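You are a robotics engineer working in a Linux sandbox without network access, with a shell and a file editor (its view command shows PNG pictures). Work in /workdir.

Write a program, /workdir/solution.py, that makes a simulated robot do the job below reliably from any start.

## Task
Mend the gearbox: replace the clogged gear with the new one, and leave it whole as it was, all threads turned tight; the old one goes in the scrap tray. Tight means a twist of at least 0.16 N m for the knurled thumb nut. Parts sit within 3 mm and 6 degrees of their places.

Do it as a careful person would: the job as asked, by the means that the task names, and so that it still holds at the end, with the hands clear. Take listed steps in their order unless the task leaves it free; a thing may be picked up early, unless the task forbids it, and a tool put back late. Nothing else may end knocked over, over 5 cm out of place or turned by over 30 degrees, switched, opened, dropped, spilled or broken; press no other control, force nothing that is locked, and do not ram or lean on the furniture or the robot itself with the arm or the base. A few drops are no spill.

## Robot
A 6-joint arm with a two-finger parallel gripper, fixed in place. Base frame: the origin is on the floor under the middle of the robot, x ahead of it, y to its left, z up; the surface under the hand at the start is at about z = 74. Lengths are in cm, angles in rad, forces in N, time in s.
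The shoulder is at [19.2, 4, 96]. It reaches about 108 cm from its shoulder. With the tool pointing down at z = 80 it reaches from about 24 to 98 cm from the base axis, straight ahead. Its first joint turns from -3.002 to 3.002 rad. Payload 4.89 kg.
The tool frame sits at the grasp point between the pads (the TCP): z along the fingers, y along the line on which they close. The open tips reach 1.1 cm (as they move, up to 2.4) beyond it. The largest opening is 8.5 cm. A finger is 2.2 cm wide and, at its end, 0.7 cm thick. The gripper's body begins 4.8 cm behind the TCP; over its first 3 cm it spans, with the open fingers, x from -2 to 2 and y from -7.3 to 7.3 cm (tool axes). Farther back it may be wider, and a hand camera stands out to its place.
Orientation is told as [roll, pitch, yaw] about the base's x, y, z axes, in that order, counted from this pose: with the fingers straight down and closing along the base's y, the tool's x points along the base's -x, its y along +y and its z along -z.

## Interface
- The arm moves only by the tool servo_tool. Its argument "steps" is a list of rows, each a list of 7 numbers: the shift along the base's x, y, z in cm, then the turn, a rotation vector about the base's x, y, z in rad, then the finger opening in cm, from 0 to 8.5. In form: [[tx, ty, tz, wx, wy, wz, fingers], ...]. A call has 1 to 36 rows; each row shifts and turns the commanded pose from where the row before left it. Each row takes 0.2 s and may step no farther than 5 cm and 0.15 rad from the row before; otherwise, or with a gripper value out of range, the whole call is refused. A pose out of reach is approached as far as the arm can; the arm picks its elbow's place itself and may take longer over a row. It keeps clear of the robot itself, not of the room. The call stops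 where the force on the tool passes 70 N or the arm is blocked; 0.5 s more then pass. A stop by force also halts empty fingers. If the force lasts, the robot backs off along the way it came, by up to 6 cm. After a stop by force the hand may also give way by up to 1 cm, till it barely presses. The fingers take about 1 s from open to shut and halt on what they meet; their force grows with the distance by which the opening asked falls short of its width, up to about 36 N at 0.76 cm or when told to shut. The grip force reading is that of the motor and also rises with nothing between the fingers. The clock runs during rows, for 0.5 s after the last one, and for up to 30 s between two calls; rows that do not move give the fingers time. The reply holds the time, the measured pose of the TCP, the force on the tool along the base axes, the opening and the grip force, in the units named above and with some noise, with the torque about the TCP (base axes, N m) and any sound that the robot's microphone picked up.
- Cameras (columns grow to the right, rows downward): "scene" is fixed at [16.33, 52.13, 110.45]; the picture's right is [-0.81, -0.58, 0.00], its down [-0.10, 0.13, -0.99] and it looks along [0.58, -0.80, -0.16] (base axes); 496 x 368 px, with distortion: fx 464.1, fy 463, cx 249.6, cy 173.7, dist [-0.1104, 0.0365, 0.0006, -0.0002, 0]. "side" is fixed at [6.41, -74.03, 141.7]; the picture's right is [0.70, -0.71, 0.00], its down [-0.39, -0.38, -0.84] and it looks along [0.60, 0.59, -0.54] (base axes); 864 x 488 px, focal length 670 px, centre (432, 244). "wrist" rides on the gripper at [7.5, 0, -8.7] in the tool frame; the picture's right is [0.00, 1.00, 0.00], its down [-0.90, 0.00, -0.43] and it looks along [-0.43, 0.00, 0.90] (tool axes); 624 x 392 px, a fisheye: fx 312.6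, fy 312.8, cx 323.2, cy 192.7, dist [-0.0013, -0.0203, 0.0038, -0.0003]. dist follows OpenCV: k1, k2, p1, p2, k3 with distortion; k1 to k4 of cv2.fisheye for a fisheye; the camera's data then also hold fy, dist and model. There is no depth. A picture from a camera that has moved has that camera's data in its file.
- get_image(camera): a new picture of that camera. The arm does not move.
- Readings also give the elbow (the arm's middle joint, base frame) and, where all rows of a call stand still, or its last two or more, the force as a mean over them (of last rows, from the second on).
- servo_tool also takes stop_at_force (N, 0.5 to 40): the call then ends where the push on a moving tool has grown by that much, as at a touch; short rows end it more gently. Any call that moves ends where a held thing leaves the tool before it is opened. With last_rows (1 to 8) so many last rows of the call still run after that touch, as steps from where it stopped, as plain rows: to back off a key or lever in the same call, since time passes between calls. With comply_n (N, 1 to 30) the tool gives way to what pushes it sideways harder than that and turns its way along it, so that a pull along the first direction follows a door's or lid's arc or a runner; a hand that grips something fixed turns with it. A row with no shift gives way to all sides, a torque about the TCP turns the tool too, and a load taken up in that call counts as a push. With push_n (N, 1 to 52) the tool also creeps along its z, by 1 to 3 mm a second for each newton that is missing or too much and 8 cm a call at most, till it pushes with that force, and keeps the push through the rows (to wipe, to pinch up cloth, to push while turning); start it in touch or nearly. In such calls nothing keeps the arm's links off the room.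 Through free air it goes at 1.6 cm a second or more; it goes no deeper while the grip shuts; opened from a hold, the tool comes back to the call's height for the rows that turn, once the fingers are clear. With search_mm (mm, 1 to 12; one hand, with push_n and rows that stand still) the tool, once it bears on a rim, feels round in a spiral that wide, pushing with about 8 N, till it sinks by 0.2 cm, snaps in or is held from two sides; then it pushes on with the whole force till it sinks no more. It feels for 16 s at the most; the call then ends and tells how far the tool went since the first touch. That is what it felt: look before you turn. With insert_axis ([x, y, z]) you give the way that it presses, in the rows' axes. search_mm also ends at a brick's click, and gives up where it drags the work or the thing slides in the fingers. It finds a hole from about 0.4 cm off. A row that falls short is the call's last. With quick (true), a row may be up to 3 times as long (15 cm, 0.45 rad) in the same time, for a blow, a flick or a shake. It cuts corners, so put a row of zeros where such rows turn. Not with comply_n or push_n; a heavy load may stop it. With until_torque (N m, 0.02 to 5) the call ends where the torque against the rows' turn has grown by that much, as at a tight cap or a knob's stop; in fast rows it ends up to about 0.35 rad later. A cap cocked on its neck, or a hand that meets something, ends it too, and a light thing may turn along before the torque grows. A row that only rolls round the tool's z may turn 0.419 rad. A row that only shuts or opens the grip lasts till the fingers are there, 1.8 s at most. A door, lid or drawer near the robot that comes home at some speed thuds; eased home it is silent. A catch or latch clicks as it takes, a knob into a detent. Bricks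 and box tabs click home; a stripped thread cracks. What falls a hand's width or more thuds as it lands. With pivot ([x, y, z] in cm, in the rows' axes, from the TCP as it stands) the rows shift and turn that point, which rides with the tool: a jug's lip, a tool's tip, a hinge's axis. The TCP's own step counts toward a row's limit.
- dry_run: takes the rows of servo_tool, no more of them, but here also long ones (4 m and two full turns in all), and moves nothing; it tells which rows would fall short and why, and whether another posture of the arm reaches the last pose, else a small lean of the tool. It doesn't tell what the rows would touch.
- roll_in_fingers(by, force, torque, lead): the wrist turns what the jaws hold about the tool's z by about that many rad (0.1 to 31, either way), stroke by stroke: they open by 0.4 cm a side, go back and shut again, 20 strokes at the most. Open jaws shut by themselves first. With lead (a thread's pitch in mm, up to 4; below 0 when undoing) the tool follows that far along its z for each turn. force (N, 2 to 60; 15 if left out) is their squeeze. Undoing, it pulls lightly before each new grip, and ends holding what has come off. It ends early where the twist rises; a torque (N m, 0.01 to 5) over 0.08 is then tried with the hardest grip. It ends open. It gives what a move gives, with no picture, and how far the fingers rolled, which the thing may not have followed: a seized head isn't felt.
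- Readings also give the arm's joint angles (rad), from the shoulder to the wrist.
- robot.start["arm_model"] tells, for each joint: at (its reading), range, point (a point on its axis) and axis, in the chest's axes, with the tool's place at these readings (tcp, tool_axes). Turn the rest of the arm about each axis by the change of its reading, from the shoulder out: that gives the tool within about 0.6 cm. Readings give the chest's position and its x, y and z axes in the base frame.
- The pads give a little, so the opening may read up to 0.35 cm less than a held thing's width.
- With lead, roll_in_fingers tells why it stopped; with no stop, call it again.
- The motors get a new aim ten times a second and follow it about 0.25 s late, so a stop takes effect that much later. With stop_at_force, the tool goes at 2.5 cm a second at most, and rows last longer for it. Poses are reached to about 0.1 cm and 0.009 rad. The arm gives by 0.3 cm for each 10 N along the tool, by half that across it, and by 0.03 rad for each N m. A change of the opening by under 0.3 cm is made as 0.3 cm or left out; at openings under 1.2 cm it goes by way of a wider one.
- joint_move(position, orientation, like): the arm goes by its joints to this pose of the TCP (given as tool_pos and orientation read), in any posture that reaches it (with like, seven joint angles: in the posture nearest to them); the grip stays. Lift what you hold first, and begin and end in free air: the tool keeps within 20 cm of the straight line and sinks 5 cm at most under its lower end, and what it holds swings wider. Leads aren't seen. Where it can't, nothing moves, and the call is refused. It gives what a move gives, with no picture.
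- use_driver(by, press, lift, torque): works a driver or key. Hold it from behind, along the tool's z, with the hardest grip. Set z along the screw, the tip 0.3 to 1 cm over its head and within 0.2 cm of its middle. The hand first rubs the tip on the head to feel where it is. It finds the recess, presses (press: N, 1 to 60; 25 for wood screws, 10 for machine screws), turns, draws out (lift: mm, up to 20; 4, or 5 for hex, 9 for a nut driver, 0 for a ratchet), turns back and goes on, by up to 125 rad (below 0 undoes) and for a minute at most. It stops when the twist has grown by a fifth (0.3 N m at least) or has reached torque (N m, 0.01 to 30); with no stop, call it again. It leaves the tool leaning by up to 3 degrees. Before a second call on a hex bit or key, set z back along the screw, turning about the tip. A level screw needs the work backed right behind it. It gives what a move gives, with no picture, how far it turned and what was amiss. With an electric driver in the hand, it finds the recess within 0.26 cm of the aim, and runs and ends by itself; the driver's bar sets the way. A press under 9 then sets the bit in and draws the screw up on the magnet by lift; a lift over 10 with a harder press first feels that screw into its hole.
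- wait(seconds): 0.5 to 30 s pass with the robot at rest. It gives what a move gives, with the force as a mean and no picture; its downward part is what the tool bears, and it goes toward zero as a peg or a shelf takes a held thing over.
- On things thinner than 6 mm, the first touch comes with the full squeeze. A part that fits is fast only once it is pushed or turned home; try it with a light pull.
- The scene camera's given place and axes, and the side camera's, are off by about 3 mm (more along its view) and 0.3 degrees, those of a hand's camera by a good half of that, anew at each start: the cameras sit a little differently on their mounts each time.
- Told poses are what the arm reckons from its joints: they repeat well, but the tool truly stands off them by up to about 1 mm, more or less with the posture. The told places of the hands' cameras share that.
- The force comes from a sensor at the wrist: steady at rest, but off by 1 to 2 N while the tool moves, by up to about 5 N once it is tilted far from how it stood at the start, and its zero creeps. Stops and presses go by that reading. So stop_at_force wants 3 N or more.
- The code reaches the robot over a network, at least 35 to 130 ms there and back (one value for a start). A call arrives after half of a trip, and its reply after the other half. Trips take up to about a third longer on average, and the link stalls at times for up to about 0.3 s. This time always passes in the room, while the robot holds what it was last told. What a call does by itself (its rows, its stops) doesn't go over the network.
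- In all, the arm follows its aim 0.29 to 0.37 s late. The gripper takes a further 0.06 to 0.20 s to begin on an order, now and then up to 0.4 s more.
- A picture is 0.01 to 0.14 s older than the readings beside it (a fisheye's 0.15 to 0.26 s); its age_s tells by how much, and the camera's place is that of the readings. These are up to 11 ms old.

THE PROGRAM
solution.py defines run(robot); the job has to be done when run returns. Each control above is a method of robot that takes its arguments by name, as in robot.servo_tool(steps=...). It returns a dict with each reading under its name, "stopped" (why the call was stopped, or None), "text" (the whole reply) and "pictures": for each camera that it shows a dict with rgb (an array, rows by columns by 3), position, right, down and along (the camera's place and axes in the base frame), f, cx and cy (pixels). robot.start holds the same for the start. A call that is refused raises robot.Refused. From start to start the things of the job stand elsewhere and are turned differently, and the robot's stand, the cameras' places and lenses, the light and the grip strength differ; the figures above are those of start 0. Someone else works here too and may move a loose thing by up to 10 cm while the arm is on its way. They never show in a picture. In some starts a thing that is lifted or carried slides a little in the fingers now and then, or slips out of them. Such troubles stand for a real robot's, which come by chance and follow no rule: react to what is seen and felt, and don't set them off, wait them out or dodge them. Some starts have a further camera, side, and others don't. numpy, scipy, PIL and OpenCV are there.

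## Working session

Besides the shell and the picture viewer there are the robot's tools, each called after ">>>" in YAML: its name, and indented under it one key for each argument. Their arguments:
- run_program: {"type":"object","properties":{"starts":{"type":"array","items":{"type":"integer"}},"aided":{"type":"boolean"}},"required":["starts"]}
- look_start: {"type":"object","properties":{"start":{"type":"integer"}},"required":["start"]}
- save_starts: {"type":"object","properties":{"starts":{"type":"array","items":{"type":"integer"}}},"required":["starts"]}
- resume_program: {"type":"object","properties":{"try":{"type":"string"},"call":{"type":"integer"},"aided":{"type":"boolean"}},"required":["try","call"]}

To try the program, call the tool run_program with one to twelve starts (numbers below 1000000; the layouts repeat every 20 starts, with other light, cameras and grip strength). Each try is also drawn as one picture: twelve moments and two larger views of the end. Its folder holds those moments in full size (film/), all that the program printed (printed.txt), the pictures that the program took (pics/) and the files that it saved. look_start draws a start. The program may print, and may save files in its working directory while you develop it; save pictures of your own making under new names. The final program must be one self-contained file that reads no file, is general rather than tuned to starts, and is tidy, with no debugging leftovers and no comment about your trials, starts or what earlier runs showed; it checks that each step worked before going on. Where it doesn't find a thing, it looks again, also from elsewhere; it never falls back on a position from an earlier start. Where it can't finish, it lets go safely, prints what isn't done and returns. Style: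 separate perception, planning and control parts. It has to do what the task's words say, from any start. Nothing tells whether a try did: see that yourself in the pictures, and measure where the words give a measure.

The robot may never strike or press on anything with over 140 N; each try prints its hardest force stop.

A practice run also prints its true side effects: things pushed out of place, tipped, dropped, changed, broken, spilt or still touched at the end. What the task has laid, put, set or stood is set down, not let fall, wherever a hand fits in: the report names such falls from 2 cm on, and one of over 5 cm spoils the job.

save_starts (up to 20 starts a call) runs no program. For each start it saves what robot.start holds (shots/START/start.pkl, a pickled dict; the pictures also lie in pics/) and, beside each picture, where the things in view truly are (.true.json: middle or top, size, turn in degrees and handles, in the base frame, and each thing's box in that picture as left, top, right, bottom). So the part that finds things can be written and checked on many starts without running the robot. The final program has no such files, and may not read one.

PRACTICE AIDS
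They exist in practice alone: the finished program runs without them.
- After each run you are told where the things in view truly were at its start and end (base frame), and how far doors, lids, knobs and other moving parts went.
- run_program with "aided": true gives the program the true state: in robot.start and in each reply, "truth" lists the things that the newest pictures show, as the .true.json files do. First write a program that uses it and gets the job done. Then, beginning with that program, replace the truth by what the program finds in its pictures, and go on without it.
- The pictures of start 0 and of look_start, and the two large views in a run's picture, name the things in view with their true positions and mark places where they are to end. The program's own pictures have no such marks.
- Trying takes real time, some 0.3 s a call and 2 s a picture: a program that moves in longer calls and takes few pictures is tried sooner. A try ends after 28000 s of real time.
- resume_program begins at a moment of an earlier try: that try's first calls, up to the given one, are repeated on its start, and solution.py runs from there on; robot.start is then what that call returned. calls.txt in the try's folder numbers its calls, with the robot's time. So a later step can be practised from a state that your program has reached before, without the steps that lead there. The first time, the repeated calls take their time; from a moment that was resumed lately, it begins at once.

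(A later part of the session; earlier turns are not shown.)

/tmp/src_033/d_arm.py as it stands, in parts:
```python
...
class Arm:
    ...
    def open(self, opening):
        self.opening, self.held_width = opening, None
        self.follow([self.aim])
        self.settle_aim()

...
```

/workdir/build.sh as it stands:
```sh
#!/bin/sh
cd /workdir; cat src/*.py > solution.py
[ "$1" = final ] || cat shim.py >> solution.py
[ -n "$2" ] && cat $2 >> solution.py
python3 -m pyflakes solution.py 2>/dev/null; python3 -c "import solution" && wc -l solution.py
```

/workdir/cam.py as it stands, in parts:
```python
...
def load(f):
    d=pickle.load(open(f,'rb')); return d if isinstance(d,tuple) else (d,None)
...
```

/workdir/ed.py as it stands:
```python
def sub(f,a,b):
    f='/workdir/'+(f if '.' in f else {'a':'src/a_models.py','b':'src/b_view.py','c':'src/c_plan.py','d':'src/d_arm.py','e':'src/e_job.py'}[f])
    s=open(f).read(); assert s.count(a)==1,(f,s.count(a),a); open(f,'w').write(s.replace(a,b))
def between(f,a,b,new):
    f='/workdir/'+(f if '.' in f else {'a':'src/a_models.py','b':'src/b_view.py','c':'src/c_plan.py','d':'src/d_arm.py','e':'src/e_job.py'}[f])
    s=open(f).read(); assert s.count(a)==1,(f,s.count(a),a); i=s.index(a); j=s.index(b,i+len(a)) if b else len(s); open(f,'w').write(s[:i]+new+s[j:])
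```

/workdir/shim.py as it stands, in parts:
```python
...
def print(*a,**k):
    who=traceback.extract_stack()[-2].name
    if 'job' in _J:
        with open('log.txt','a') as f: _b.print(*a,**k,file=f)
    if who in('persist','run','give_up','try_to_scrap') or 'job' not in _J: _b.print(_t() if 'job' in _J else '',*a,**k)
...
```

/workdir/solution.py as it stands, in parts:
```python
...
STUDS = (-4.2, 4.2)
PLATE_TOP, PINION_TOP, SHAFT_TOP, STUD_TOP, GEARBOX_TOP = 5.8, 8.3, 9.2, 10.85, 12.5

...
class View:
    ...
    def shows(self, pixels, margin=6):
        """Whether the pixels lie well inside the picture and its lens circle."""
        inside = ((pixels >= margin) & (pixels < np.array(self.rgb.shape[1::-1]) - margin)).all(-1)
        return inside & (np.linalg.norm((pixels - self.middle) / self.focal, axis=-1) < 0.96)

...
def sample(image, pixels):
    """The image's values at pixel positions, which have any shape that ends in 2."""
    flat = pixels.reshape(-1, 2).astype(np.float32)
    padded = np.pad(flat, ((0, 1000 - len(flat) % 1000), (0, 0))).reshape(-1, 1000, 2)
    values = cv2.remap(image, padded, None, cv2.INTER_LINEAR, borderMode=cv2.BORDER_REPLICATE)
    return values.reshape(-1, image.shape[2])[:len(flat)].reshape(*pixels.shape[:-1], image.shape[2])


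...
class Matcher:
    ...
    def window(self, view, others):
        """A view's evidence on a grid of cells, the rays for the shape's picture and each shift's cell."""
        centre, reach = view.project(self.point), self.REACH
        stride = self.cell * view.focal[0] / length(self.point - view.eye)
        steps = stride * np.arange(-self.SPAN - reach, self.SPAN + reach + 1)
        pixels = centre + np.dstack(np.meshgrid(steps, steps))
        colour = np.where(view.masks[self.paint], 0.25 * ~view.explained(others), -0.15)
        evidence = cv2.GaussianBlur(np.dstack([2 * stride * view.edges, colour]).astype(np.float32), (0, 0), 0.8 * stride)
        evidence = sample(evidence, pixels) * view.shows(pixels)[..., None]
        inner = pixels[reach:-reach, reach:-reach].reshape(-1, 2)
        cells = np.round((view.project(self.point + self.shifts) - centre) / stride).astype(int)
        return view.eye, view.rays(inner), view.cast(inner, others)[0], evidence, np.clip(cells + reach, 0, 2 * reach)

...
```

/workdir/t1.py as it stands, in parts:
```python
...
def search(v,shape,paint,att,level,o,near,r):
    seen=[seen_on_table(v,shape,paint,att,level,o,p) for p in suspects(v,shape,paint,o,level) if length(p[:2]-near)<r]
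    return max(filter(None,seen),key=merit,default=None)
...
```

```bash
cd /workdir && cat shim.py; cat /tmp/t9all.sh
```

```text
# ---- dev shim
import pickle, functools, time as _time, traceback
np.set_printoptions(precision=3,suppress=True,linewidth=170)
_J={}
import builtins as _b
def print(*a,**k):
    who=traceback.extract_stack()[-2].name
    if 'job' in _J:
        with open('log.txt','a') as f: _b.print(*a,**k,file=f)
    if who in('persist','run','give_up','try_to_scrap') or 'job' not in _J: _b.print(_t() if 'job' in _J else '',*a,**k)
def _d(T): return f'{T[:3,3]} yaw {yaw_of(T):.3f} tilt {tilt_of(T):.3f}'
def _t(): return f"[{_J['job'].arm.reading['time']:.1f}]"
def _truth(name):
    key={'large gear':'reduction','fan bracket':'fan','first thumb nut':'nut','second thumb nut':'nut'}.get(name,name)
    return [(t.get('centre',t.get('top')),t.get('yaw'),t.get('tilt')) for t in _J.get('truth',[]) if key in t['name']]
def _wrap(cls,name,after=None,before=None):
    f=getattr(cls,name)
    @functools.wraps(f)
    def g(self,*a,**k):
        if before: before(self,*a,**k)
        r=f(self,*a,**k)
        if after: after(self,r,*a,**k)
        return r
    setattr(cls,name,g)
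def _state(j):
    s=j.scene
    return dict(time=j.arm.reading['time'],width=j.arm.width,tool=j.arm.pose,aim=j.arm.aim,opening=j.arm.opening,held_width=j.arm.held_width,mount=j.lookout.mount.error.copy(),frame=s.frame,level=s.level,truth=_J.get('truth',[]),
        held=s.held and s.held.name,grasp=s.grasp and tuple(s.grasp),bare=np.packbits(s.map.bare),ever=np.packbits(s.map.ever_bare),parts={q.name:{k:v for k,v in vars(q).items() if k not in('kind','name','seat')} for q in s.parts},
        step=j.steps[0][0] if j.steps else 'end',left=len(j.steps),caller=[f.name for f in traceback.extract_stack()[-7:-2]])
def _restore(j,st):
    s=j.scene; j.arm.aim,j.arm.opening,j.arm.held_width=st['aim'],st['opening'],st['held_width']; j.lookout.mount.error=st['mount']; s.frame,s.level=st['frame'],st['level']
    s.map.bare=np.unpackbits(st['bare'])[:s.map.bare.size].reshape(s.map.bare.shape).astype(bool)
    s.map.ever_bare=np.unpackbits(st['ever'])[:s.map.bare.size].reshape(s.map.bare.shape).astype(bool); s.map.skyline=s.map.bound_heights()
    for q in s.parts:
        vars(q).update(st['parts'][q.name])
        if q.name==st['held']: s.held=q
    s.grasp=st['grasp'] and Grasp(*st['grasp']); del j.steps[:len(j.steps)-st['left']]
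def _picture(self):
    r=self.robot.get_image(camera='wrist'); _J['truth']=r.get('truth',[]); p=r['pictures']['wrist']; _J['n']=_J.get('n',0)+1
    st=_state(_J['job']); st['time']=r.get('time',st['time'])
    pickle.dump((p,st),open(f"p{_J['n']:03d}.pkl",'wb')); return p
Arm.picture=_picture
def _init(s,r,*a):
    _J.update(job=s)
    if 'RESUME' in globals(): _restore(s,RESUME)
    def logged(title,f):
        def g(part):
            _J['s']=_J.get('s',0)+1; pickle.dump((None,_state(s)),open(f"s{_J['s']:02d}.pkl",'wb')); print(_t(),f"== s{_J['s']:02d}",title); return f(part)
        return g
    s.steps=[(t,logged(t,f),p) for t,f,p in s.steps][:globals().get('MAX_STEPS',99)]
_wrap(Job,'__init__',after=_init)
_wrap(Lookout,'measure_gearbox',after=lambda s,r,b:print(_t(),'gearbox',r,_d(s.scene.frame) if r else '',s.mount.error))
_wrap(Lookout,'adopt_level',after=lambda s,r,l:print(_t(),'felt',round(l,3),_d(s.scene.frame),s.mount.error))
_sg=sighting
def sighting(views,body,others,**k):
    r=_sg(views,body,others,**k); c=traceback.extract_stack()[-2].name
    if c in('confirm','in_fingers'): print(f"   p{_J['n']} {c}: d {middle_of(Body(body.shape,r.pose))-middle_of(body)} w {turn_between(body.pose,r.pose)} e {r.edges:.2f} c {r.colour:.2f}")
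    return r
_sa=seen_anyhow
def seen_anyhow(views,kind,level,others,point):
    t=_time.time(); r=_sa(views,kind,level,others,point)
    print(f"   p{_J['n']} anyhow {len(views)} views at {point}:",r and f'{middle_of(Body(kind.shape,r.pose))} yaw {yaw_of(r.pose):.2f} tilt {tilt_of(r.pose):.2f} e {r.edges:.2f} c {r.colour:.2f}',f'cpu {_time.time()-t:.0f}'); return r
_wrap(Lookout,'leads',after=lambda s,r,v,p,*a:traceback.extract_stack()[-3].name=='locate' and print(f"   p{_J['n']} leads {p.name}:",np.round(r,1).tolist(),_truth(p.name)))
_wrap(Job,'take_by_plan',after=lambda s,r,p,*a:print(_t(),'  free grasp',p.name,'w',s.scene.grasp.width,'lean',round(HALF-tilt_of(s.scene.grasp.tool),2),'heading',round(heading_of(s.scene.grasp.tool),2),'-> tilt',round(tilt_of(r),2),'lean',round(HALF-tilt_of(r@inverse(s.scene.grasp.grip)),2)))
_wrap(Lookout,'on_seat',after=lambda s,r,v,p,*a:print(f"   p{_J['n']} on_seat {p.name}: d {(r.pose-s.scene.seat_of(p))[:3,3]} w {turn_between(s.scene.seat_of(p),r.pose)} e {r.edges:.2f} c {r.colour:.2f}",_truth(p.name)))
_wrap(Lookout,'spot',after=lambda s,r,v,p,*a:print(f"   p{_J['n']} spot {p.name}:",r and f'{_d(r.pose)} e {r.edges:.2f} c {r.colour:.2f}'))
_wrap(Lookout,'locate',after=lambda s,r,p,*a:print(_t(),'located',p.name,middle_of(p.at(p.pose)),f'yaw {yaw_of(p.pose):.3f} tilt {tilt_of(p.pose):.2f}',_truth(p.name)))
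_wrap(Lookout,'in_fingers',after=lambda s,r:print('   in hand, expected',middle_of(s.scene.held.at(s.arm.pose@s.scene.grasp.grip)),_truth(s.scene.held.name)))
_wrap(Arm,'grip',after=lambda s,r,w:traceback.extract_stack()[-3].name!='regrip' and print(_t(),'grip',s.width,s.reading['gripper_force'],'miss',(s.pose-s.aim)[:3,3]))
_wrap(Arm,'feel',after=lambda s,r,h,f,**k:r and print(_t(),f'  touch({f}) at',s.reading['tool_pos'],'left',round(s.height-h,2),s.reading['contact_force']))
_wrap(Arm,'spin',after=lambda s,r,a,*x,**k:(r or abs(a+.15)<1e-9) and print(' tw',s.twist,'stop' if r else '',end=''))
_wrap(Job,'follows_pull',after=lambda s,r:(r or traceback.extract_stack()[-3].name!='unscrew') and print(_t(),'  pull',r,s.arm.height,s.arm.reading['contact_force']))
_wrap(Job,'note_drop',before=lambda s:print(_t(),'DROP',s.scene.held.name,'at',s.arm.reading['tool_pos'],s.arm.reading['stopped'],s.arm.reading['text'][-120:].replace('\n',' ')))
_follow=Arm.follow
def _inject(self,poses,**stops):
    j=_J.get('job'); cfg=globals().get('INJECT')
    if cfg and j.scene.held and not j.scene.held.mounted and not stops and length((poses[-1]-self.aim)[:3,3])>3 and len(poses)>3 and max(self.aim[2,3],poses[-1][2,3])>88:
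        rng=_J.setdefault('rng',np.random.default_rng(int(np.asarray(self.robot.start['pictures']['wrist']['rgb']).sum())+cfg.get('seed',0)))
        name=j.scene.held.name; done=_J.setdefault('dropped',[])
        if done.count(name)<cfg.get('each',1) and len(done)<cfg.get('most',99) and rng.random()<cfg['p'].get(name.split()[-1] if 'gear'!=name.split()[-1] else name,0):
            done.append(name); k=int(rng.integers(1,len(poses)-1)); _follow(self,poses[:k])
            axis=unit(np.r_[rng.normal(size=2),0])*(rng.random()<cfg.get('tilted',.6))*rng.uniform(.2,.7)*(self.aim[2,3]>91); base=self.aim
            _follow(self,[turned(base,axis*s) for s in np.linspace(.15,1,7)])
            self.opening=min(8.5,self.width+2); self.held_width=None
            _follow(self,[shifted(self.aim,(p-base)[:3,3]) for p in poses[k:k+3]]+[]); _follow(self,[self.aim]*3); _follow(self,[turned(self.aim,-axis*s) for s in np.linspace(.15,1,7)])
            raise Dropped('injected')
    return _follow(self,poses,**stops)
Arm.follow=_inject
cd /workdir; (FIXTRAY=1 python3 t9.py '028*' > /tmp/t9_028.txt &  FIXTRAY=1 python3 t9.py '024*' > /tmp/t9_024.txt; wait); cat /tmp/t9_028.txt /tmp/t9_024.txt | wc -l; cat /tmp/t9_028.txt /tmp/t9_024.txt | awk -F'|' '{ there=($2!~/not there/); none=($3~/None/); split($3,a," "); if((there&&none)||(!there&&!none)||(there&&!none&&a[2]>0.3)) print }'
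```

```bash
cd /workdir && ls runs | tail -5; ls runs/027_start100 | grep -v '^[ps][0-9]' ; ls start0 start0/pics; python3 - <<'E'
import json,glob
f=sorted(glob.glob('shots/0/pics/*wrist*.true.json')+glob.glob('shots/0/pics/*side*.true.json'))
print(f)
for t in json.load(open(f[0])) if isinstance(json.load(open(f[0])),list) else json.load(open(f[0])).get('things',[]): print(t)
E
```

```text
029_start67
030_start66
031_start60
032_start64
033_start59
calls.txt
film
film.png
log.txt
pics
printed.txt
solution.py
start0:
pics

start0/pics:
000_scene.json
000_scene.png
000_side.json
000_side.png
000_wrist.json
000_wrist.png
['shots/0/pics/000_side.true.json', 'shots/0/pics/000_wrist.true.json']
{'name': 'new gear', 'centre': [63.8, -30.4, 74.7], 'size': [1.8, 1.8, 1.4], 'yaw': 106.0, 'tilt': 0, 'foot_top_z': [74.0, 75.4], 'box': [490, 361, 503, 377]}
{'name': 'filament guide', 'centre': [63.0, -15.7, 80.7], 'size': [4.3, 10.0, 1.8], 'yaw': -90.0, 'tilt': 0, 'foot_top_z': [79.8, 81.5], 'box': [387, 278, 445, 314]}
{'name': 'large reduction gear', 'centre': [63.0, -15.0, 82.4], 'size': [5.1, 5.1, 1.8], 'yaw': -90.0, 'tilt': 0, 'foot_top_z': [81.5, 83.3], 'box': [404, 287, 433, 297]}
{'name': 'gear cover', 'centre': [63.0, -15.0, 82.6], 'size': [5.4, 10.0, 2.2], 'yaw': -90.0, 'tilt': 0, 'foot_top_z': [81.5, 83.7], 'box': [390, 260, 445, 305]}
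{'name': 'bracket fan', 'centre': [63.0, -15.0, 84.4], 'size': [4.0, 10.6, 1.4], 'yaw': -90.0, 'tilt': 0, 'foot_top_z': [83.7, 85.1], 'box': [390, 258, 442, 292]}
{'name': 'knurled thumb nut', 'centre': [58.8, -15.0, 85.2], 'size': [2.4, 2.4, 2.5], 'yaw': -90.0, 'tilt': 0, 'foot_top_z': [84.0, 86.5], 'box': [390, 270, 403, 289]}
{'name': 'knurled thumb nut', 'centre': [67.2, -15.0, 85.2], 'size': [2.4, 2.4, 2.5], 'yaw': -90.0, 'tilt': 0, 'foot_top_z': [84.0, 86.5], 'box': [427, 245, 444, 265]}
{'name': 'clogged gear', 'centre': [63.0, -15.0, 80.5], 'size': [1.8, 1.8, 1.4], 'yaw': -90.0, 'tilt': 0, 'foot_top_z': [79.8, 81.2]}
{'name': 'scrap tray', 'top': [69.0, -45.0, 74.4], 'size': [9.4, 7.4], 'yaw': -90.0}
```

```bash
cd /workdir && ./build.sh final && awk 'length>118' solution.py | wc -l; awk '{ if (length>m) m=length } END {print m}' solution.py; python3 -m pyflakes solution.py; python3 - <<'E'
import ast,re,collections
s=open('/workdir/solution.py').read(); t=ast.parse(s)
names=collections.Counter(re.findall(r'[A-Za-z_][A-Za-z_0-9]*',s))
for n in ast.walk(t):
    if isinstance(n,(ast.FunctionDef,ast.ClassDef)) and names[n.name]<2: print('unused def',n.name)
    if isinstance(n,ast.Name) and isinstance(n.ctx,ast.Store) and names[n.id]<2: print('unused name',n.id)
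    if isinstance(n,ast.Attribute) and isinstance(n.ctx,ast.Store) and names[n.attr]<2: print('unused attr',n.attr)
print([l for l in s.splitlines() if re.search(r'open\(|pickle|truth|import ',l)])
E
grep -n '#' solution.py | grep -v '====' | head -60
```

```text
1922 solution.py
1
122
unused def run
unused name GEARBOX_TOP
['from collections import namedtuple', 'from functools import cached_property, lru_cache', 'from itertools import product', 'import cv2', 'import numpy as np', 'from scipy import ndimage', 'from scipy.spatial import ConvexHull', 'from scipy.spatial.transform import Rotation', '    def open(self, opening):', '                    self.arm.open(min(OPEN, self.arm.width + SLACK))', '        self.arm.open(self.scene.grasp.opening)', '            self.arm.open(min(OPEN, self.arm.width + SLACK))']
17:# Geometry and the shapes of the things
87:SLACK = 1.1  # by how much the fingers stand wider than a part on their way to it
88:TRAVEL_HEIGHT = 17.5  # of the TCP over the table: whatever the hand carries clears the gearbox
91:END_FACE = 100  # added to the paint where the flat end of a cylinder is lit unlike its side
263:# Heights on the gearbox count from the table; x runs through both studs, y towards the pinion.
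315:# How a part is held: the middle between the pads in the part's frame, the width there, and the
316:# axis of the part along which the fingers close (None for any way across a round part).
319:# holds: the first is the usual one, with the TCP `height` over the part's foot. symmetry: how
320:# often the part repeats in one turn. seat_yaw: the hand's yaw against the gearbox at the seat.
321:# entry: the top of what the part slides onto. leans: the turns about x in which it can rest.
322:# landings: the tilts at which it may be let go on its way to standing upright.
346:# From the bottom up: each part's name, kind and seat on the gearbox.
393:SHOULDER, ARM_OFFSET = np.array([6.0, 0.0, 96.0]), 13.4  # the arm works in a plane beside this point
394:WRIST_DEPTH, WRIST_LINK = 24.2, 10.0  # from the TCP to the last joint, and from there to the one before
398:# Perception
492:        # A thing as pale as the table or as red as the tray's floor still has an outline.
516:        bare &= 150 * value < 1.12 * surround  # polished metal may mirror the lamps
587:# How far a thing may be shifted along and turned about x, y and z from where it is expected.
618:        # Neighbouring points share their errors, so a whole view counts as few measurements.
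726:    SPAN, REACH = 17, 14  # in cells, to each side: the shape's picture, and how far it slides
825:    for quarters in range(3 if HALF in kind.leans else 2):  # a small gear is the same upside down
886:# Planning
895:        self.pose = None        # where it lies loose, if that is known
896:        self.placed = None      # where the hand has set it down
897:        self.last_place = None  # where to begin looking for it
1056:# tool: the hand's pose. grip: the part's pose in the tool frame. width: the part's width
1057:# between the pads. opening: of the fingers on their way to it and from it.
1232:# Control
1326:        # The hand lands a little off its aim at random, so only a share of the miss is believed.
1451:        # Its distance from the camera is judged less surely than its place in the picture.
1543:    TIGHT, AMPLY_TIGHT = 0.21, 0.25  # in N m: 0.16 is asked, and the readings are noisy
1585:    # ---- finding the things
1616:    # ---- taking and setting down
1631:        # The fingers centre the part along the line on which they close, but not across it.
1783:    # ---- building up
1838:    # ---- the threads
python3.13: No module named pyflakes
```

```bash
cd /workdir && python3 - <<'E'
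from ed import *
sub('a',"PLATE_TOP, PINION_TOP, SHAFT_TOP, STUD_TOP, GEARBOX_TOP = 5.8, 8.3, 9.2, 10.85, 12.5","PLATE_TOP, PINION_TOP, SHAFT_TOP, STUD_TOP = 5.8, 8.3, 9.2, 10.85")
sub('b',"""        evidence = cv2.GaussianBlur(np.dstack([2 * stride * view.edges, colour]).astype(np.float32), (0, 0), 0.8 * stride)
        evidence = sample(evidence, pixels) * view.shows(pixels)[..., None]
""","""        evidence = np.dstack([2 * stride * view.edges, colour]).astype(np.float32)
        evidence = sample(cv2.GaussianBlur(evidence, (0, 0), 0.8 * stride), pixels) * view.shows(pixels)[..., None]
""")
E
./build.sh final; tail -c 300 solution.py; cp solution.py /tmp/final_a.py
```

```text
1922 solution.py
 {trouble}.")
        print(f"Stopped: {reason}. Not done: {', '.join(title for title, _, _ in self.steps)}.")


def run(robot):
    job = Job(robot)
    try:
        job.do()
        print("The gearbox is mended.")
    except (Setback, Failure, robot.Refused) as reason:
        job.give_up(reason)
```

>>> run_program:
  starts: [212,213,214,215,216,217,218,219,220,221,222,223]

```text
start 212: the program ran to its end; ended at 848 s after 407 calls; force stops 0; side effects: none; picture: runs/034_start212/film.png
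truly, at the start (base frame, cm): new gear middle [74.3, -33.7, 74.7], turned -27.0 degrees; filament guide middle [68.0, -25.7, 80.7], turned -90.0 degrees; large reduction gear middle [68.0, -25.0, 82.4], turned -90.0 degrees; gear cover middle [68.0, -25.0, 82.6], turned -90.0 degrees; bracket fan middle [68.0, -25.0, 84.4], turned -90.0 degrees; knurled thumb nut middle [63.8, -25.0, 85.2], turned -90.0 degrees; knurled thumb nut middle [72.2, -25.0, 85.2], turned -90.0 degrees; scrap tray top [74.0, -55.0, 74.4], turned -90.0 degrees
truly, at the end (base frame, cm): filament guide middle [68.0, -25.7, 80.7], turned -90.0 degrees; large reduction gear middle [68.0, -25.0, 82.4], turned -90.0 degrees; gear cover middle [68.0, -25.0, 82.6], turned -90.0 degrees; bracket fan middle [68.0, -25.0, 84.4], turned -90.0 degrees; knurled thumb nut middle [63.8, -24.9, 85.2], turned -9.0 degrees; knurled thumb nut middle [72.2, -24.9, 85.2], turned -3.0 degrees; clogged gear middle [74.0, -54.9, 75.1], turned -149.0 degrees; scrap tray top [74.0, -55.0, 74.4], turned -90.0 degrees; scrap tray middle [74.0, -55.0, 75.5], turned -90.0 degrees
take off the gear cover: it slipped out of the fingers
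The gearbox is mended.

start 213: the program ran to its end; ended at 870 s after 417 calls; force stops 0; side effects: none; picture: runs/034_start213/film.png
truly, at the start (base frame, cm): new gear middle [75.2, -14.2, 74.7], turned -58.0 degrees; filament guide middle [68.0, -5.7, 80.7], turned -90.0 degrees; large reduction gear middle [68.0, -5.0, 82.4], turned -90.0 degrees; gear cover middle [68.0, -5.0, 82.6], turned -90.0 degrees; bracket fan middle [68.0, -5.0, 84.4], turned -90.0 degrees; knurled thumb nut middle [63.8, -5.0, 85.2], turned -90.0 degrees; knurled thumb nut middle [72.2, -5.0, 85.2], turned -90.0 degrees; scrap tray top [74.0, -35.0, 74.4], turned -90.0 degrees; scrap tray middle [74.0, -35.0, 75.5], turned -90.0 degrees
truly, at the end (base frame, cm): new gear middle [68.0, -5.0, 80.5], turned 15.0 degrees; filament guide middle [67.9, -5.7, 80.7], turned -90.0 degrees; large reduction gear middle [68.0, -5.0, 82.4], turned -90.0 degrees; gear cover middle [68.1, -5.0, 82.6], turned -90.0 degrees; bracket fan middle [68.0, -5.0, 84.4], turned -90.0 degrees; knurled thumb nut middle [63.8, -5.0, 85.2], turned 0.0 degrees; knurled thumb nut middle [72.2, -4.9, 85.2], turned -3.0 degrees; clogged gear middle [74.1, -35.0, 75.1], turned -150.0 degrees; scrap tray top [74.0, -35.0, 74.4], turned -90.0 degrees; scrap tray middle [74.0, -35.0, 75.5], turned -90.0 degrees
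The gearbox is mended.

start 214: the program ran to its end; ended at 817 s after 398 calls; force stops 0; side effects: none; picture: runs/034_start214/film.png
truly, at the start (base frame, cm): new gear middle [73.9, -28.2, 74.7], turned 74.0 degrees; filament guide middle [68.0, -15.7, 80.7], turned -90.0 degrees; large reduction gear middle [68.0, -15.0, 82.4], turned -90.0 degrees; gear cover middle [68.0, -15.0, 82.6], turned -90.0 degrees; bracket fan middle [68.0, -15.0, 84.4], turned -90.0 degrees; knurled thumb nut middle [63.8, -15.0, 85.2], turned -90.0 degrees; knurled thumb nut middle [72.2, -15.0, 85.2], turned -90.0 degrees; scrap tray top [74.0, -45.0, 74.4], turned -90.0 degrees
truly, at the end (base frame, cm): new gear middle [68.0, -15.0, 80.5], turned 137.0 degrees; filament guide middle [67.9, -15.7, 80.7], turned -90.0 degrees; large reduction gear middle [68.0, -15.0, 82.4], turned -90.0 degrees; gear cover middle [68.0, -15.0, 82.6], turned -90.0 degrees; bracket fan middle [68.0, -15.0, 84.4], turned -90.0 degrees; knurled thumb nut middle [63.8, -15.0, 85.2], turned 4.0 degrees; knurled thumb nut middle [72.2, -15.0, 85.2], turned 10.0 degrees; clogged gear middle [74.0, -45.0, 75.1], turned -150.0 degrees; scrap tray top [74.0, -45.0, 74.4], turned -90.0 degrees; scrap tray middle [74.0, -45.0, 75.5], turned -90.0 degrees
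The gearbox is mended.

start 215: the program ran to its end; ended at 820 s after 412 calls; force stops 0; side effects: none; picture: runs/034_start215/film.png
truly, at the start (base frame, cm): new gear middle [53.5, -18.3, 74.7], turned 106.0 degrees; filament guide middle [63.0, -10.7, 80.7], turned -90.0 degrees; large reduction gear middle [63.0, -10.0, 82.4], turned -90.0 degrees; gear cover middle [63.0, -10.0, 82.6], turned -90.0 degrees; bracket fan middle [63.0, -10.0, 84.4], turned -90.0 degrees; knurled thumb nut middle [58.8, -10.0, 85.2], turned -90.0 degrees; knurled thumb nut middle [67.2, -10.0, 85.2], turned -90.0 degrees; clogged gear middle [63.0, -10.0, 80.5], turned -90.0 degrees; scrap tray top [69.0, -40.0, 74.4], turned -90.0 degrees; scrap tray middle [69.0, -40.0, 75.5], turned -90.0 degrees
truly, at the end (base frame, cm): new gear middle [63.0, -10.0, 80.5], turned 167.0 degrees; filament guide middle [63.0, -10.8, 80.7], turned -90.0 degrees; large reduction gear middle [63.0, -10.0, 82.4], turned -90.0 degrees; gear cover middle [63.0, -10.0, 82.6], turned -90.0 degrees; bracket fan middle [62.9, -9.9, 84.4], turned -90.0 degrees; knurled thumb nut middle [58.8, -10.0, 85.2], turned -4.0 degrees; knurled thumb nut middle [67.2, -10.0, 85.2], turned 2.0 degrees; clogged gear middle [69.0, -40.0, 75.1], turned -150.0 degrees; scrap tray top [69.0, -40.0, 74.4], turned -90.0 degrees; scrap tray middle [69.0, -40.0, 75.5], turned -90.0 degrees
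The gearbox is mended.

start 216: the program ran to its end; ended at 833 s after 403 calls; force stops 0; side effects: none; picture: runs/034_start216/film.png
truly, at the start (base frame, cm): new gear middle [50.4, -9.3, 74.7], turned 155.0 degrees; filament guide middle [63.0, -10.7, 80.7], turned -90.0 degrees; large reduction gear middle [63.0, -10.0, 82.4], turned -90.0 degrees; gear cover middle [63.0, -10.0, 82.6], turned -90.0 degrees; bracket fan middle [63.0, -10.0, 84.4], turned -90.0 degrees; knurled thumb nut middle [58.8, -10.0, 85.2], turned -90.0 degrees; knurled thumb nut middle [67.2, -10.0, 85.2], turned -90.0 degrees; scrap tray top [69.0, -40.0, 74.4], turned -90.0 degrees
truly, at the end (base frame, cm): new gear middle [63.0, -10.0, 80.5], turned -144.0 degrees; filament guide middle [63.0, -10.7, 80.7], turned -90.0 degrees; large reduction gear middle [63.0, -10.0, 82.4], turned -90.0 degrees; gear cover middle [63.0, -9.9, 82.6], turned -90.0 degrees; bracket fan middle [62.9, -9.9, 84.4], turned -90.0 degrees; knurled thumb nut middle [58.8, -10.0, 85.2], turned 1.0 degrees; knurled thumb nut middle [67.2, -9.9, 85.2], turned -3.0 degrees; clogged gear middle [69.0, -39.9, 75.1], turned -150.0 degrees; scrap tray top [69.0, -40.0, 74.4], turned -90.0 degrees; scrap tray middle [69.0, -40.0, 75.5], turned -90.0 degrees; leaflet middle [95.8, -18.7, 87.3], turned -96.0 degrees
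The gearbox is mended.

start 217: the program ran to its end; ended at 815 s after 396 calls; force stops 0; side effects: none; picture: runs/034_start217/film.png
truly, at the start (base frame, cm): new gear middle [68.6, -26.6, 74.7], turned 35.0 degrees; filament guide middle [73.0, -15.7, 80.7], turned -90.0 degrees; large reduction gear middle [73.0, -15.0, 82.4], turned -90.0 degrees; gear cover middle [73.0, -15.0, 82.6], turned -90.0 degrees; bracket fan middle [73.0, -15.0, 84.4], turned -90.0 degrees; knurled thumb nut middle [68.8, -15.0, 85.2], turned -90.0 degrees; knurled thumb nut middle [77.2, -15.0, 85.2], turned -90.0 degrees; clogged gear middle [73.0, -15.0, 80.5], turned -90.0 degrees; scrap tray top [79.0, -45.0, 74.4], turned -90.0 degrees
truly, at the end (base frame, cm): new gear middle [73.0, -14.9, 80.5], turned 97.0 degrees; filament guide middle [73.1, -15.7, 80.7], turned -90.0 degrees; large reduction gear middle [73.0, -14.9, 82.4], turned -90.0 degrees; gear cover middle [73.0, -14.9, 82.6], turned -90.0 degrees; bracket fan middle [73.1, -14.9, 84.4], turned -90.0 degrees; knurled thumb nut middle [68.8, -15.0, 85.2], turned 2.0 degrees; knurled thumb nut middle [77.2, -15.0, 85.2], turned 1.0 degrees; clogged gear middle [79.0, -44.9, 75.1], turned -150.0 degrees; scrap tray top [79.0, -45.0, 74.4], turned -90.0 degrees; scrap tray middle [79.0, -45.0, 75.5], turned -90.0 degrees; leaflet middle [105.9, -20.6, 87.3], turned -98.0 degrees
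The gearbox is mended.

start 218: the program ran to its end; ended at 867 s after 410 calls; force stops 0; side effects: none; picture: runs/034_start218/film.png
truly, at the start (base frame, cm): new gear middle [46.9, -11.5, 74.7], turned 15.0 degrees; filament guide middle [63.0, -10.7, 80.7], turned -90.0 degrees; large reduction gear middle [63.0, -10.0, 82.4], turned -90.0 degrees; gear cover middle [63.0, -10.0, 82.6], turned -90.0 degrees; bracket fan middle [63.0, -10.0, 84.4], turned -90.0 degrees; knurled thumb nut middle [58.8, -10.0, 85.2], turned -90.0 degrees; knurled thumb nut middle [67.2, -10.0, 85.2], turned -90.0 degrees; scrap tray top [69.0, -40.0, 74.4], turned -90.0 degrees
truly, at the end (base frame, cm): new gear middle [63.0, -10.0, 80.5], turned 76.0 degrees; filament guide middle [63.0, -10.7, 80.7], turned -90.0 degrees; large reduction gear middle [63.0, -9.9, 82.4], turned -90.0 degrees; gear cover middle [63.0, -9.9, 82.6], turned -90.0 degrees; bracket fan middle [63.0, -9.9, 84.4], turned -90.0 degrees; knurled thumb nut middle [58.8, -10.0, 85.2], turned 5.0 degrees; knurled thumb nut middle [67.2, -9.9, 85.2], turned 5.0 degrees; clogged gear middle [69.0, -40.0, 75.1], turned -147.0 degrees; scrap tray top [69.0, -40.0, 74.4], turned -90.0 degrees; scrap tray middle [69.0, -40.0, 75.5], turned -90.0 degrees; leaflet middle [91.5, -14.0, 87.3], turned -89.0 degrees
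scrap the clogged gear: it slipped out of the fingers
scrap the clogged gear: it lies on its seat
The gearbox is mended.

start 219: the program ran to its end; ended at 1031 s after 476 calls; force stops 0; side effects: none; picture: runs/034_start219/film.png
truly, at the start (base frame, cm): new gear middle [52.2, -17.1, 74.7], turned -123.0 degrees; filament guide middle [63.0, -10.7, 80.7], turned -90.0 degrees; large reduction gear middle [63.0, -10.0, 82.4], turned -90.0 degrees; gear cover middle [63.0, -10.0, 82.6], turned -90.0 degrees; bracket fan middle [63.0, -10.0, 84.4], turned -90.0 degrees; knurled thumb nut middle [58.8, -10.0, 85.2], turned -90.0 degrees; knurled thumb nut middle [67.2, -10.0, 85.2], turned -90.0 degrees; scrap tray top [69.0, -40.0, 74.4], turned -90.0 degrees; scrap tray middle [69.0, -40.0, 75.5], turned -90.0 degrees
truly, at the end (base frame, cm): new gear middle [63.0, -10.0, 80.5], turned -60.0 degrees; filament guide middle [63.0, -10.8, 80.7], turned -90.0 degrees; large reduction gear middle [63.0, -10.0, 82.4], turned -103.0 degrees; gear cover middle [63.0, -10.0, 82.6], turned 90.0 degrees; bracket fan middle [63.0, -10.0, 84.4], turned -90.0 degrees; knurled thumb nut middle [58.8, -10.0, 85.2], turned 1.0 degrees; knurled thumb nut middle [67.2, -10.0, 85.2], turned -7.0 degrees; clogged gear middle [69.1, -40.0, 75.1], turned -150.0 degrees; scrap tray top [69.0, -40.0, 74.4], turned -90.0 degrees; scrap tray middle [69.0, -40.0, 75.5], turned -90.0 degrees
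take off the fan bracket: it slipped out of the fingers
fit the gear cover: it has shifted in the fingers
fit the gear cover: it slipped out of the fingers
The gearbox is mended.

start 220: the program ran to its end; ended at 804 s after 395 calls; force stops 0; side effects: none; picture: runs/034_start220/film.png
truly, at the start (base frame, cm): new gear middle [63.8, -30.4, 74.7], turned 106.0 degrees; filament guide middle [63.0, -15.7, 80.7], turned -90.0 degrees; large reduction gear middle [63.0, -15.0, 82.4], turned -90.0 degrees; gear cover middle [63.0, -15.0, 82.6], turned -90.0 degrees; bracket fan middle [63.0, -15.0, 84.4], turned -90.0 degrees; knurled thumb nut middle [58.8, -15.0, 85.2], turned -90.0 degrees; knurled thumb nut middle [67.2, -15.0, 85.2], turned -90.0 degrees; scrap tray top [69.0, -45.0, 74.4], turned -90.0 degrees
truly, at the end (base frame, cm): new gear middle [63.0, -15.0, 80.5], turned 167.0 degrees; filament guide middle [63.0, -15.7, 80.7], turned -90.0 degrees; large reduction gear middle [63.0, -14.9, 82.4], turned -90.0 degrees; gear cover middle [63.1, -15.0, 82.6], turned -90.0 degrees; bracket fan middle [62.9, -14.9, 84.4], turned -90.0 degrees; knurled thumb nut middle [58.8, -14.9, 85.2], turned -4.0 degrees; knurled thumb nut middle [67.2, -14.9, 85.2], turned 3.0 degrees; clogged gear middle [69.0, -44.9, 75.1], turned -150.0 degrees; scrap tray top [69.0, -45.0, 74.4], turned -90.0 degrees; scrap tray middle [69.0, -45.0, 75.5], turned -90.0 degrees
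The gearbox is mended.

start 221: the program ran to its end; ended at 820 s after 398 calls; force stops 0; side effects: none; picture: runs/034_start221/film.png
truly, at the start (base frame, cm): new gear middle [66.8, -17.1, 74.7], turned -135.0 degrees; filament guide middle [58.0, -10.7, 80.7], turned -90.0 degrees; large reduction gear middle [58.0, -10.0, 82.4], turned -90.0 degrees; gear cover middle [58.0, -10.0, 82.6], turned -90.0 degrees; bracket fan middle [58.0, -10.0, 84.4], turned -90.0 degrees; knurled thumb nut middle [53.8, -10.0, 85.2], turned -90.0 degrees; knurled thumb nut middle [62.2, -10.0, 85.2], turned -90.0 degrees; scrap tray top [64.0, -40.0, 74.4], turned -90.0 degrees; scrap tray middle [64.0, -40.0, 75.5], turned -90.0 degrees
truly, at the end (base frame, cm): new gear middle [58.0, -9.9, 80.5], turned -73.0 degrees; filament guide middle [58.0, -10.7, 80.7], turned -90.0 degrees; large reduction gear middle [58.0, -10.0, 82.4], turned -90.0 degrees; gear cover middle [57.9, -9.9, 82.6], turned -90.0 degrees; bracket fan middle [58.1, -10.0, 84.4], turned -90.0 degrees; knurled thumb nut middle [53.8, -9.9, 85.2], turned -4.0 degrees; knurled thumb nut middle [62.2, -9.9, 85.2], turned -3.0 degrees; clogged gear middle [64.0, -39.9, 75.1], turned -149.0 degrees; scrap tray top [64.0, -40.0, 74.4], turned -90.0 degrees; scrap tray middle [64.0, -40.0, 75.5], turned -90.0 degrees; leaflet middle [81.6, -6.4, 87.3], turned -86.0 degrees
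The gearbox is mended.

start 222: the program ran to its end; ended at 935 s after 421 calls; force stops 0; side effects: none; picture: runs/034_start222/film.png
truly, at the start (base frame, cm): new gear middle [79.8, -3.4, 74.7], turned 88.0 degrees; filament guide middle [63.0, -10.7, 80.7], turned -90.0 degrees; large reduction gear middle [63.0, -10.0, 82.4], turned -90.0 degrees; gear cover middle [63.0, -10.0, 82.6], turned -90.0 degrees; bracket fan middle [63.0, -10.0, 84.4], turned -90.0 degrees; knurled thumb nut middle [58.8, -10.0, 85.2], turned -90.0 degrees; knurled thumb nut middle [67.2, -10.0, 85.2], turned -90.0 degrees; clogged gear middle [63.0, -10.0, 80.5], turned -90.0 degrees; scrap tray top [69.0, -40.0, 74.4], turned -90.0 degrees
truly, at the end (base frame, cm): new gear middle [63.0, -9.9, 80.5], turned 149.0 degrees; filament guide middle [63.0, -10.8, 80.7], turned -90.0 degrees; large reduction gear middle [63.0, -10.0, 82.4], turned -90.0 degrees; gear cover middle [63.1, -9.9, 82.6], turned -90.0 degrees; bracket fan middle [63.0, -10.0, 84.4], turned -90.0 degrees; knurled thumb nut middle [58.8, -9.9, 85.2], turned -2.0 degrees; knurled thumb nut middle [67.2, -10.0, 85.2], turned 5.0 degrees; clogged gear middle [69.1, -39.9, 75.1], turned -148.0 degrees; scrap tray top [69.0, -40.0, 74.4], turned -90.0 degrees; scrap tray middle [69.0, -40.0, 75.5], turned -90.0 degrees; leaflet middle [93.9, -16.4, 87.3], turned -94.0 degrees
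fit the filament guide: it slipped out of the fingers
The gearbox is mended.

start 223: the program ran to its end; ended at 831 s after 405 calls; force stops 0; side effects: none; picture: runs/034_start223/film.png
truly, at the start (base frame, cm): new gear middle [62.0, -40.8, 74.7], turned -75.0 degrees; filament guide middle [53.0, -20.7, 80.7], turned -90.0 degrees; large reduction gear middle [53.0, -20.0, 82.4], turned -90.0 degrees; gear cover middle [53.0, -20.0, 82.6], turned -90.0 degrees; bracket fan middle [53.0, -20.0, 84.4], turned -90.0 degrees; knurled thumb nut middle [48.8, -20.0, 85.2], turned -90.0 degrees; knurled thumb nut middle [57.2, -20.0, 85.2], turned -90.0 degrees; scrap tray top [59.0, -50.0, 74.4], turned -90.0 degrees; leaflet middle [79.1, -11.9, 87.3], turned -98.0 degrees
truly, at the end (base frame, cm): new gear middle [53.0, -20.0, 80.5], turned 66.0 degrees; filament guide middle [53.0, -20.7, 80.7], turned -90.0 degrees; large reduction gear middle [53.0, -20.0, 82.4], turned -90.0 degrees; gear cover middle [53.0, -20.0, 82.6], turned -90.0 degrees; bracket fan middle [53.0, -20.0, 84.4], turned -90.0 degrees; knurled thumb nut middle [48.8, -19.9, 85.2], turned -60.0 degrees; knurled thumb nut middle [57.2, -19.9, 85.2], turned -3.0 degrees; clogged gear middle [59.1, -49.9, 75.1], turned -150.0 degrees; scrap tray top [59.0, -50.0, 74.4], turned -90.0 degrees; scrap tray middle [59.0, -50.0, 75.5], turned -90.0 degrees
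The gearbox is mended.
```

```bash
cd /workdir && cat tw.py; ls runs/034_start223; tail -75 runs/034_start223/calls.txt | cut -c1-220
```

```text
import sys,re,glob
for d in sorted(glob.glob(f'runs/{sys.argv[1]}')):
    L=[re.findall(r' tw ([-0-9.]+)',l) for l in open(d+'/log.txt') if ' tw ' in l]
    print(d[5:],[[float(x) for x in l[-4:]] for l in L if len(l)>1])
calls.txt
film
film.png
pics
printed.txt
solution.py
331 681.5 s servo_tool
332 685.2 s servo_tool
333 686.5 s servo_tool
334 690.3 s servo_tool
335 691.6 s servo_tool
336 695.5 s servo_tool
337 696.9 s servo_tool
338 699.7 s servo_tool
339 700.6 s servo_tool
340 701.5 s servo_tool
341 702.4 s servo_tool
342 703.3 s servo_tool
343 704.2 s servo_tool
344 705.1 s servo_tool
345 706.4 s servo_tool
346 707.9 s servo_tool
347 713.4 s servo_tool
348 713.5 s get_image
349 716.6 s servo_tool
350 718.7 s servo_tool
351 718.8 s get_image
352 720.2 s servo_tool
353 722.7 s servo_tool
354 724.0 s servo_tool
355 725.3 s servo_tool
356 727.6 s servo_tool
357 729.7 s servo_tool
358 731.0 s servo_tool
359 731.1 s get_image
360 733.1 s servo_tool
361 737.2 s servo_tool
362 738.1 s servo_tool
363 741.8 s servo_tool
364 743.1 s servo_tool
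365 744.0 s servo_tool
366 745.3 s servo_tool
367 749.0 s servo_tool
368 750.5 s servo_tool
369 754.2 s servo_tool
370 755.3 s servo_tool
371 759.0 s servo_tool
372 760.3 s servo_tool
373 764.0 s servo_tool
374 765.3 s servo_tool
375 769.0 s servo_tool
376 770.5 s servo_tool
377 774.2 s servo_tool
378 775.5 s servo_tool
379 779.3 s servo_tool
380 780.6 s servo_tool
381 784.3 s servo_tool
382 785.6 s servo_tool
383 789.3 s servo_tool
384 790.6 s servo_tool
385 794.7 s servo_tool
386 796.0 s servo_tool
387 799.7 s servo_tool
388 801.2 s servo_tool
389 804.6 s servo_tool
390 805.5 s servo_tool
391 806.4 s servo_tool
392 807.3 s servo_tool
393 808.2 s servo_tool
394 809.1 s servo_tool
395 810.0 s servo_tool
396 810.9 s servo_tool
397 812.0 s servo_tool
398 813.5 s servo_tool
399 821.4 s servo_tool
400 821.5 s get_image
401 825.6 s servo_tool
402 825.7 s get_image
403 828.0 s servo_tool
404 828.1 s get_image
405 831.3 s servo_tool
```

View /workdir/runs/034_start223/film.png

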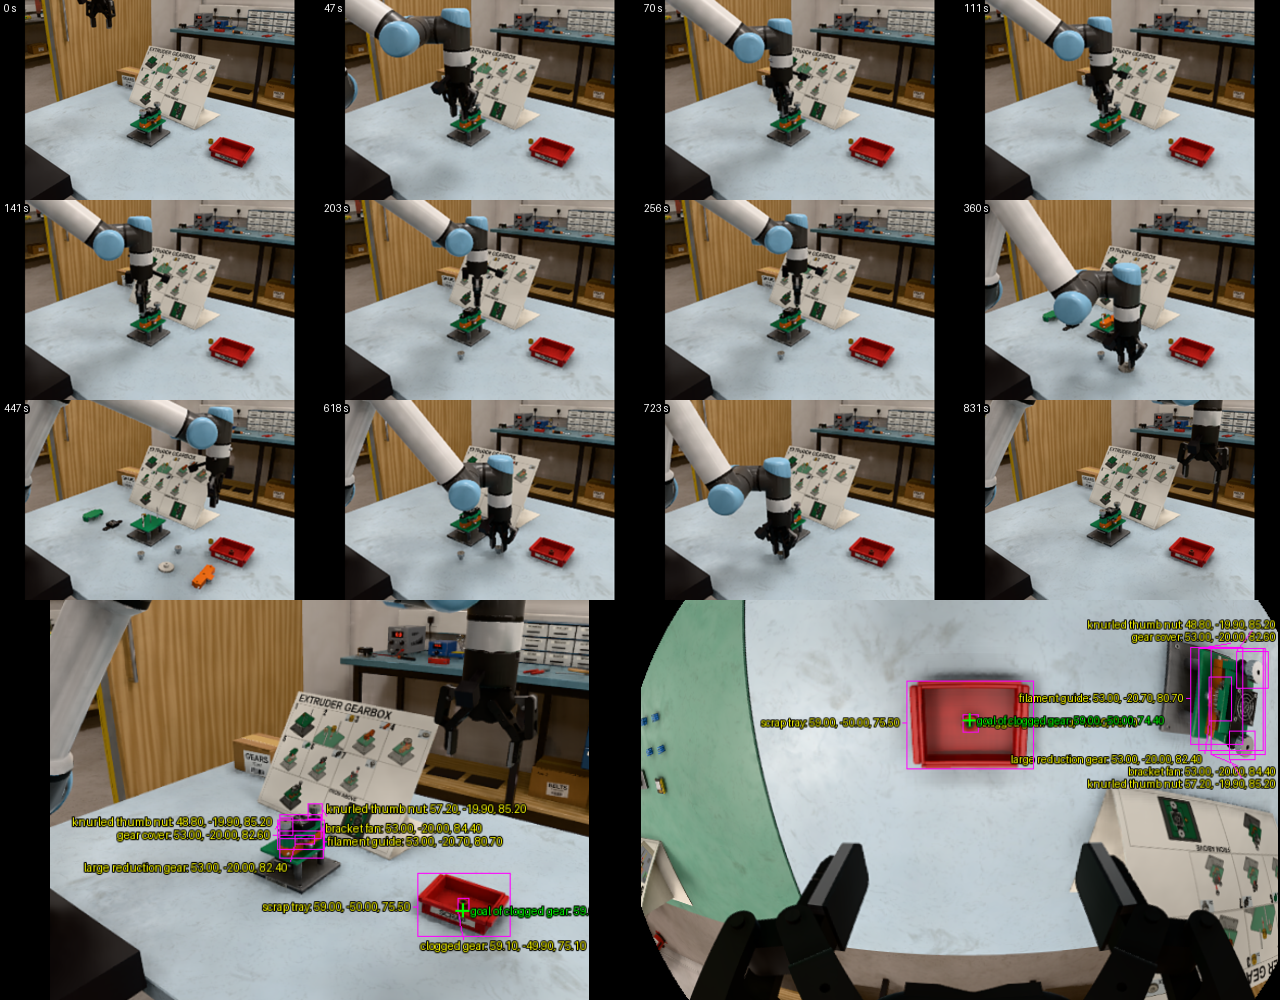

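```bash
cd /workdir && cat > solution.py <<'E'
def run(robot):
    r=robot.start; print(r['time'],r['ft_torque'],r['orientation'],r['gripper_width'],r['tool_pos'])
    for i in range(5):
        r=robot.servo_tool(steps=[[0,0,0,0,0,-0.15,0.0]]); print(r['ft_torque'],r['orientation'])
E
```

```text
(no output)
```

>>> resume_program:
  try: "034_start223"
  call: 396

```text
start 223: the program ran to its end; ended at 815 s after 5 calls; force stops 0; side effects: ex nut0 is still touched; picture: runs/035_start223/film.png
truly, at the start (base frame, cm): new gear middle [62.0, -40.8, 74.7], turned -75.0 degrees; filament guide middle [53.0, -20.7, 80.7], turned -90.0 degrees; large reduction gear middle [53.0, -20.0, 82.4], turned -90.0 degrees; gear cover middle [53.0, -20.0, 82.6], turned -90.0 degrees; bracket fan middle [53.0, -20.0, 84.4], turned -90.0 degrees; knurled thumb nut middle [48.8, -20.0, 85.2], turned -90.0 degrees; knurled thumb nut middle [57.2, -20.0, 85.2], turned -90.0 degrees; scrap tray top [59.0, -50.0, 74.4], turned -90.0 degrees; leaflet middle [79.1, -11.9, 87.3], turned -98.0 degrees
truly, at the end (base frame, cm): new gear middle [53.0, -20.0, 80.5], turned 66.0 degrees; filament guide middle [53.0, -20.7, 80.7], turned -90.0 degrees; large reduction gear middle [53.0, -20.0, 82.4], turned -90.0 degrees; gear cover middle [53.0, -20.0, 82.6], turned -90.0 degrees; bracket fan middle [53.0, -20.0, 84.4], turned -90.0 degrees; knurled thumb nut middle [48.8, -20.0, 85.2], turned -63.0 degrees; knurled thumb nut middle [57.2, -19.9, 85.2], turned -3.0 degrees; clogged gear middle [59.1, -49.9, 75.1], turned -150.0 degrees; scrap tray top [59.0, -50.0, 74.4], turned -90.0 degrees; leaflet middle [79.1, -11.9, 87.3], turned -98.0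 degrees; scrap tray middle [59.0, -50.0, 75.5], turned -90.0 degrees
810.9 [-0.19, -0.17, 0.24] [0.002, 0.004, 2.644] 2.37 [48.82, -19.86, 87.8]
[-0.1, -0.08, 0.23] [-0.011, 0.007, 2.503]
[0.02, -0.04, 0.11] [-0.01, 0.007, 2.499]
[-0.06, -0.02, 0.14] [-0.014, 0.007, 2.494]
[0.02, -0.01, 0.12] [-0.019, 0.007, 2.487]
[0.08, 0.05, 0.11] [-0.026, 0.007, 2.482]
```

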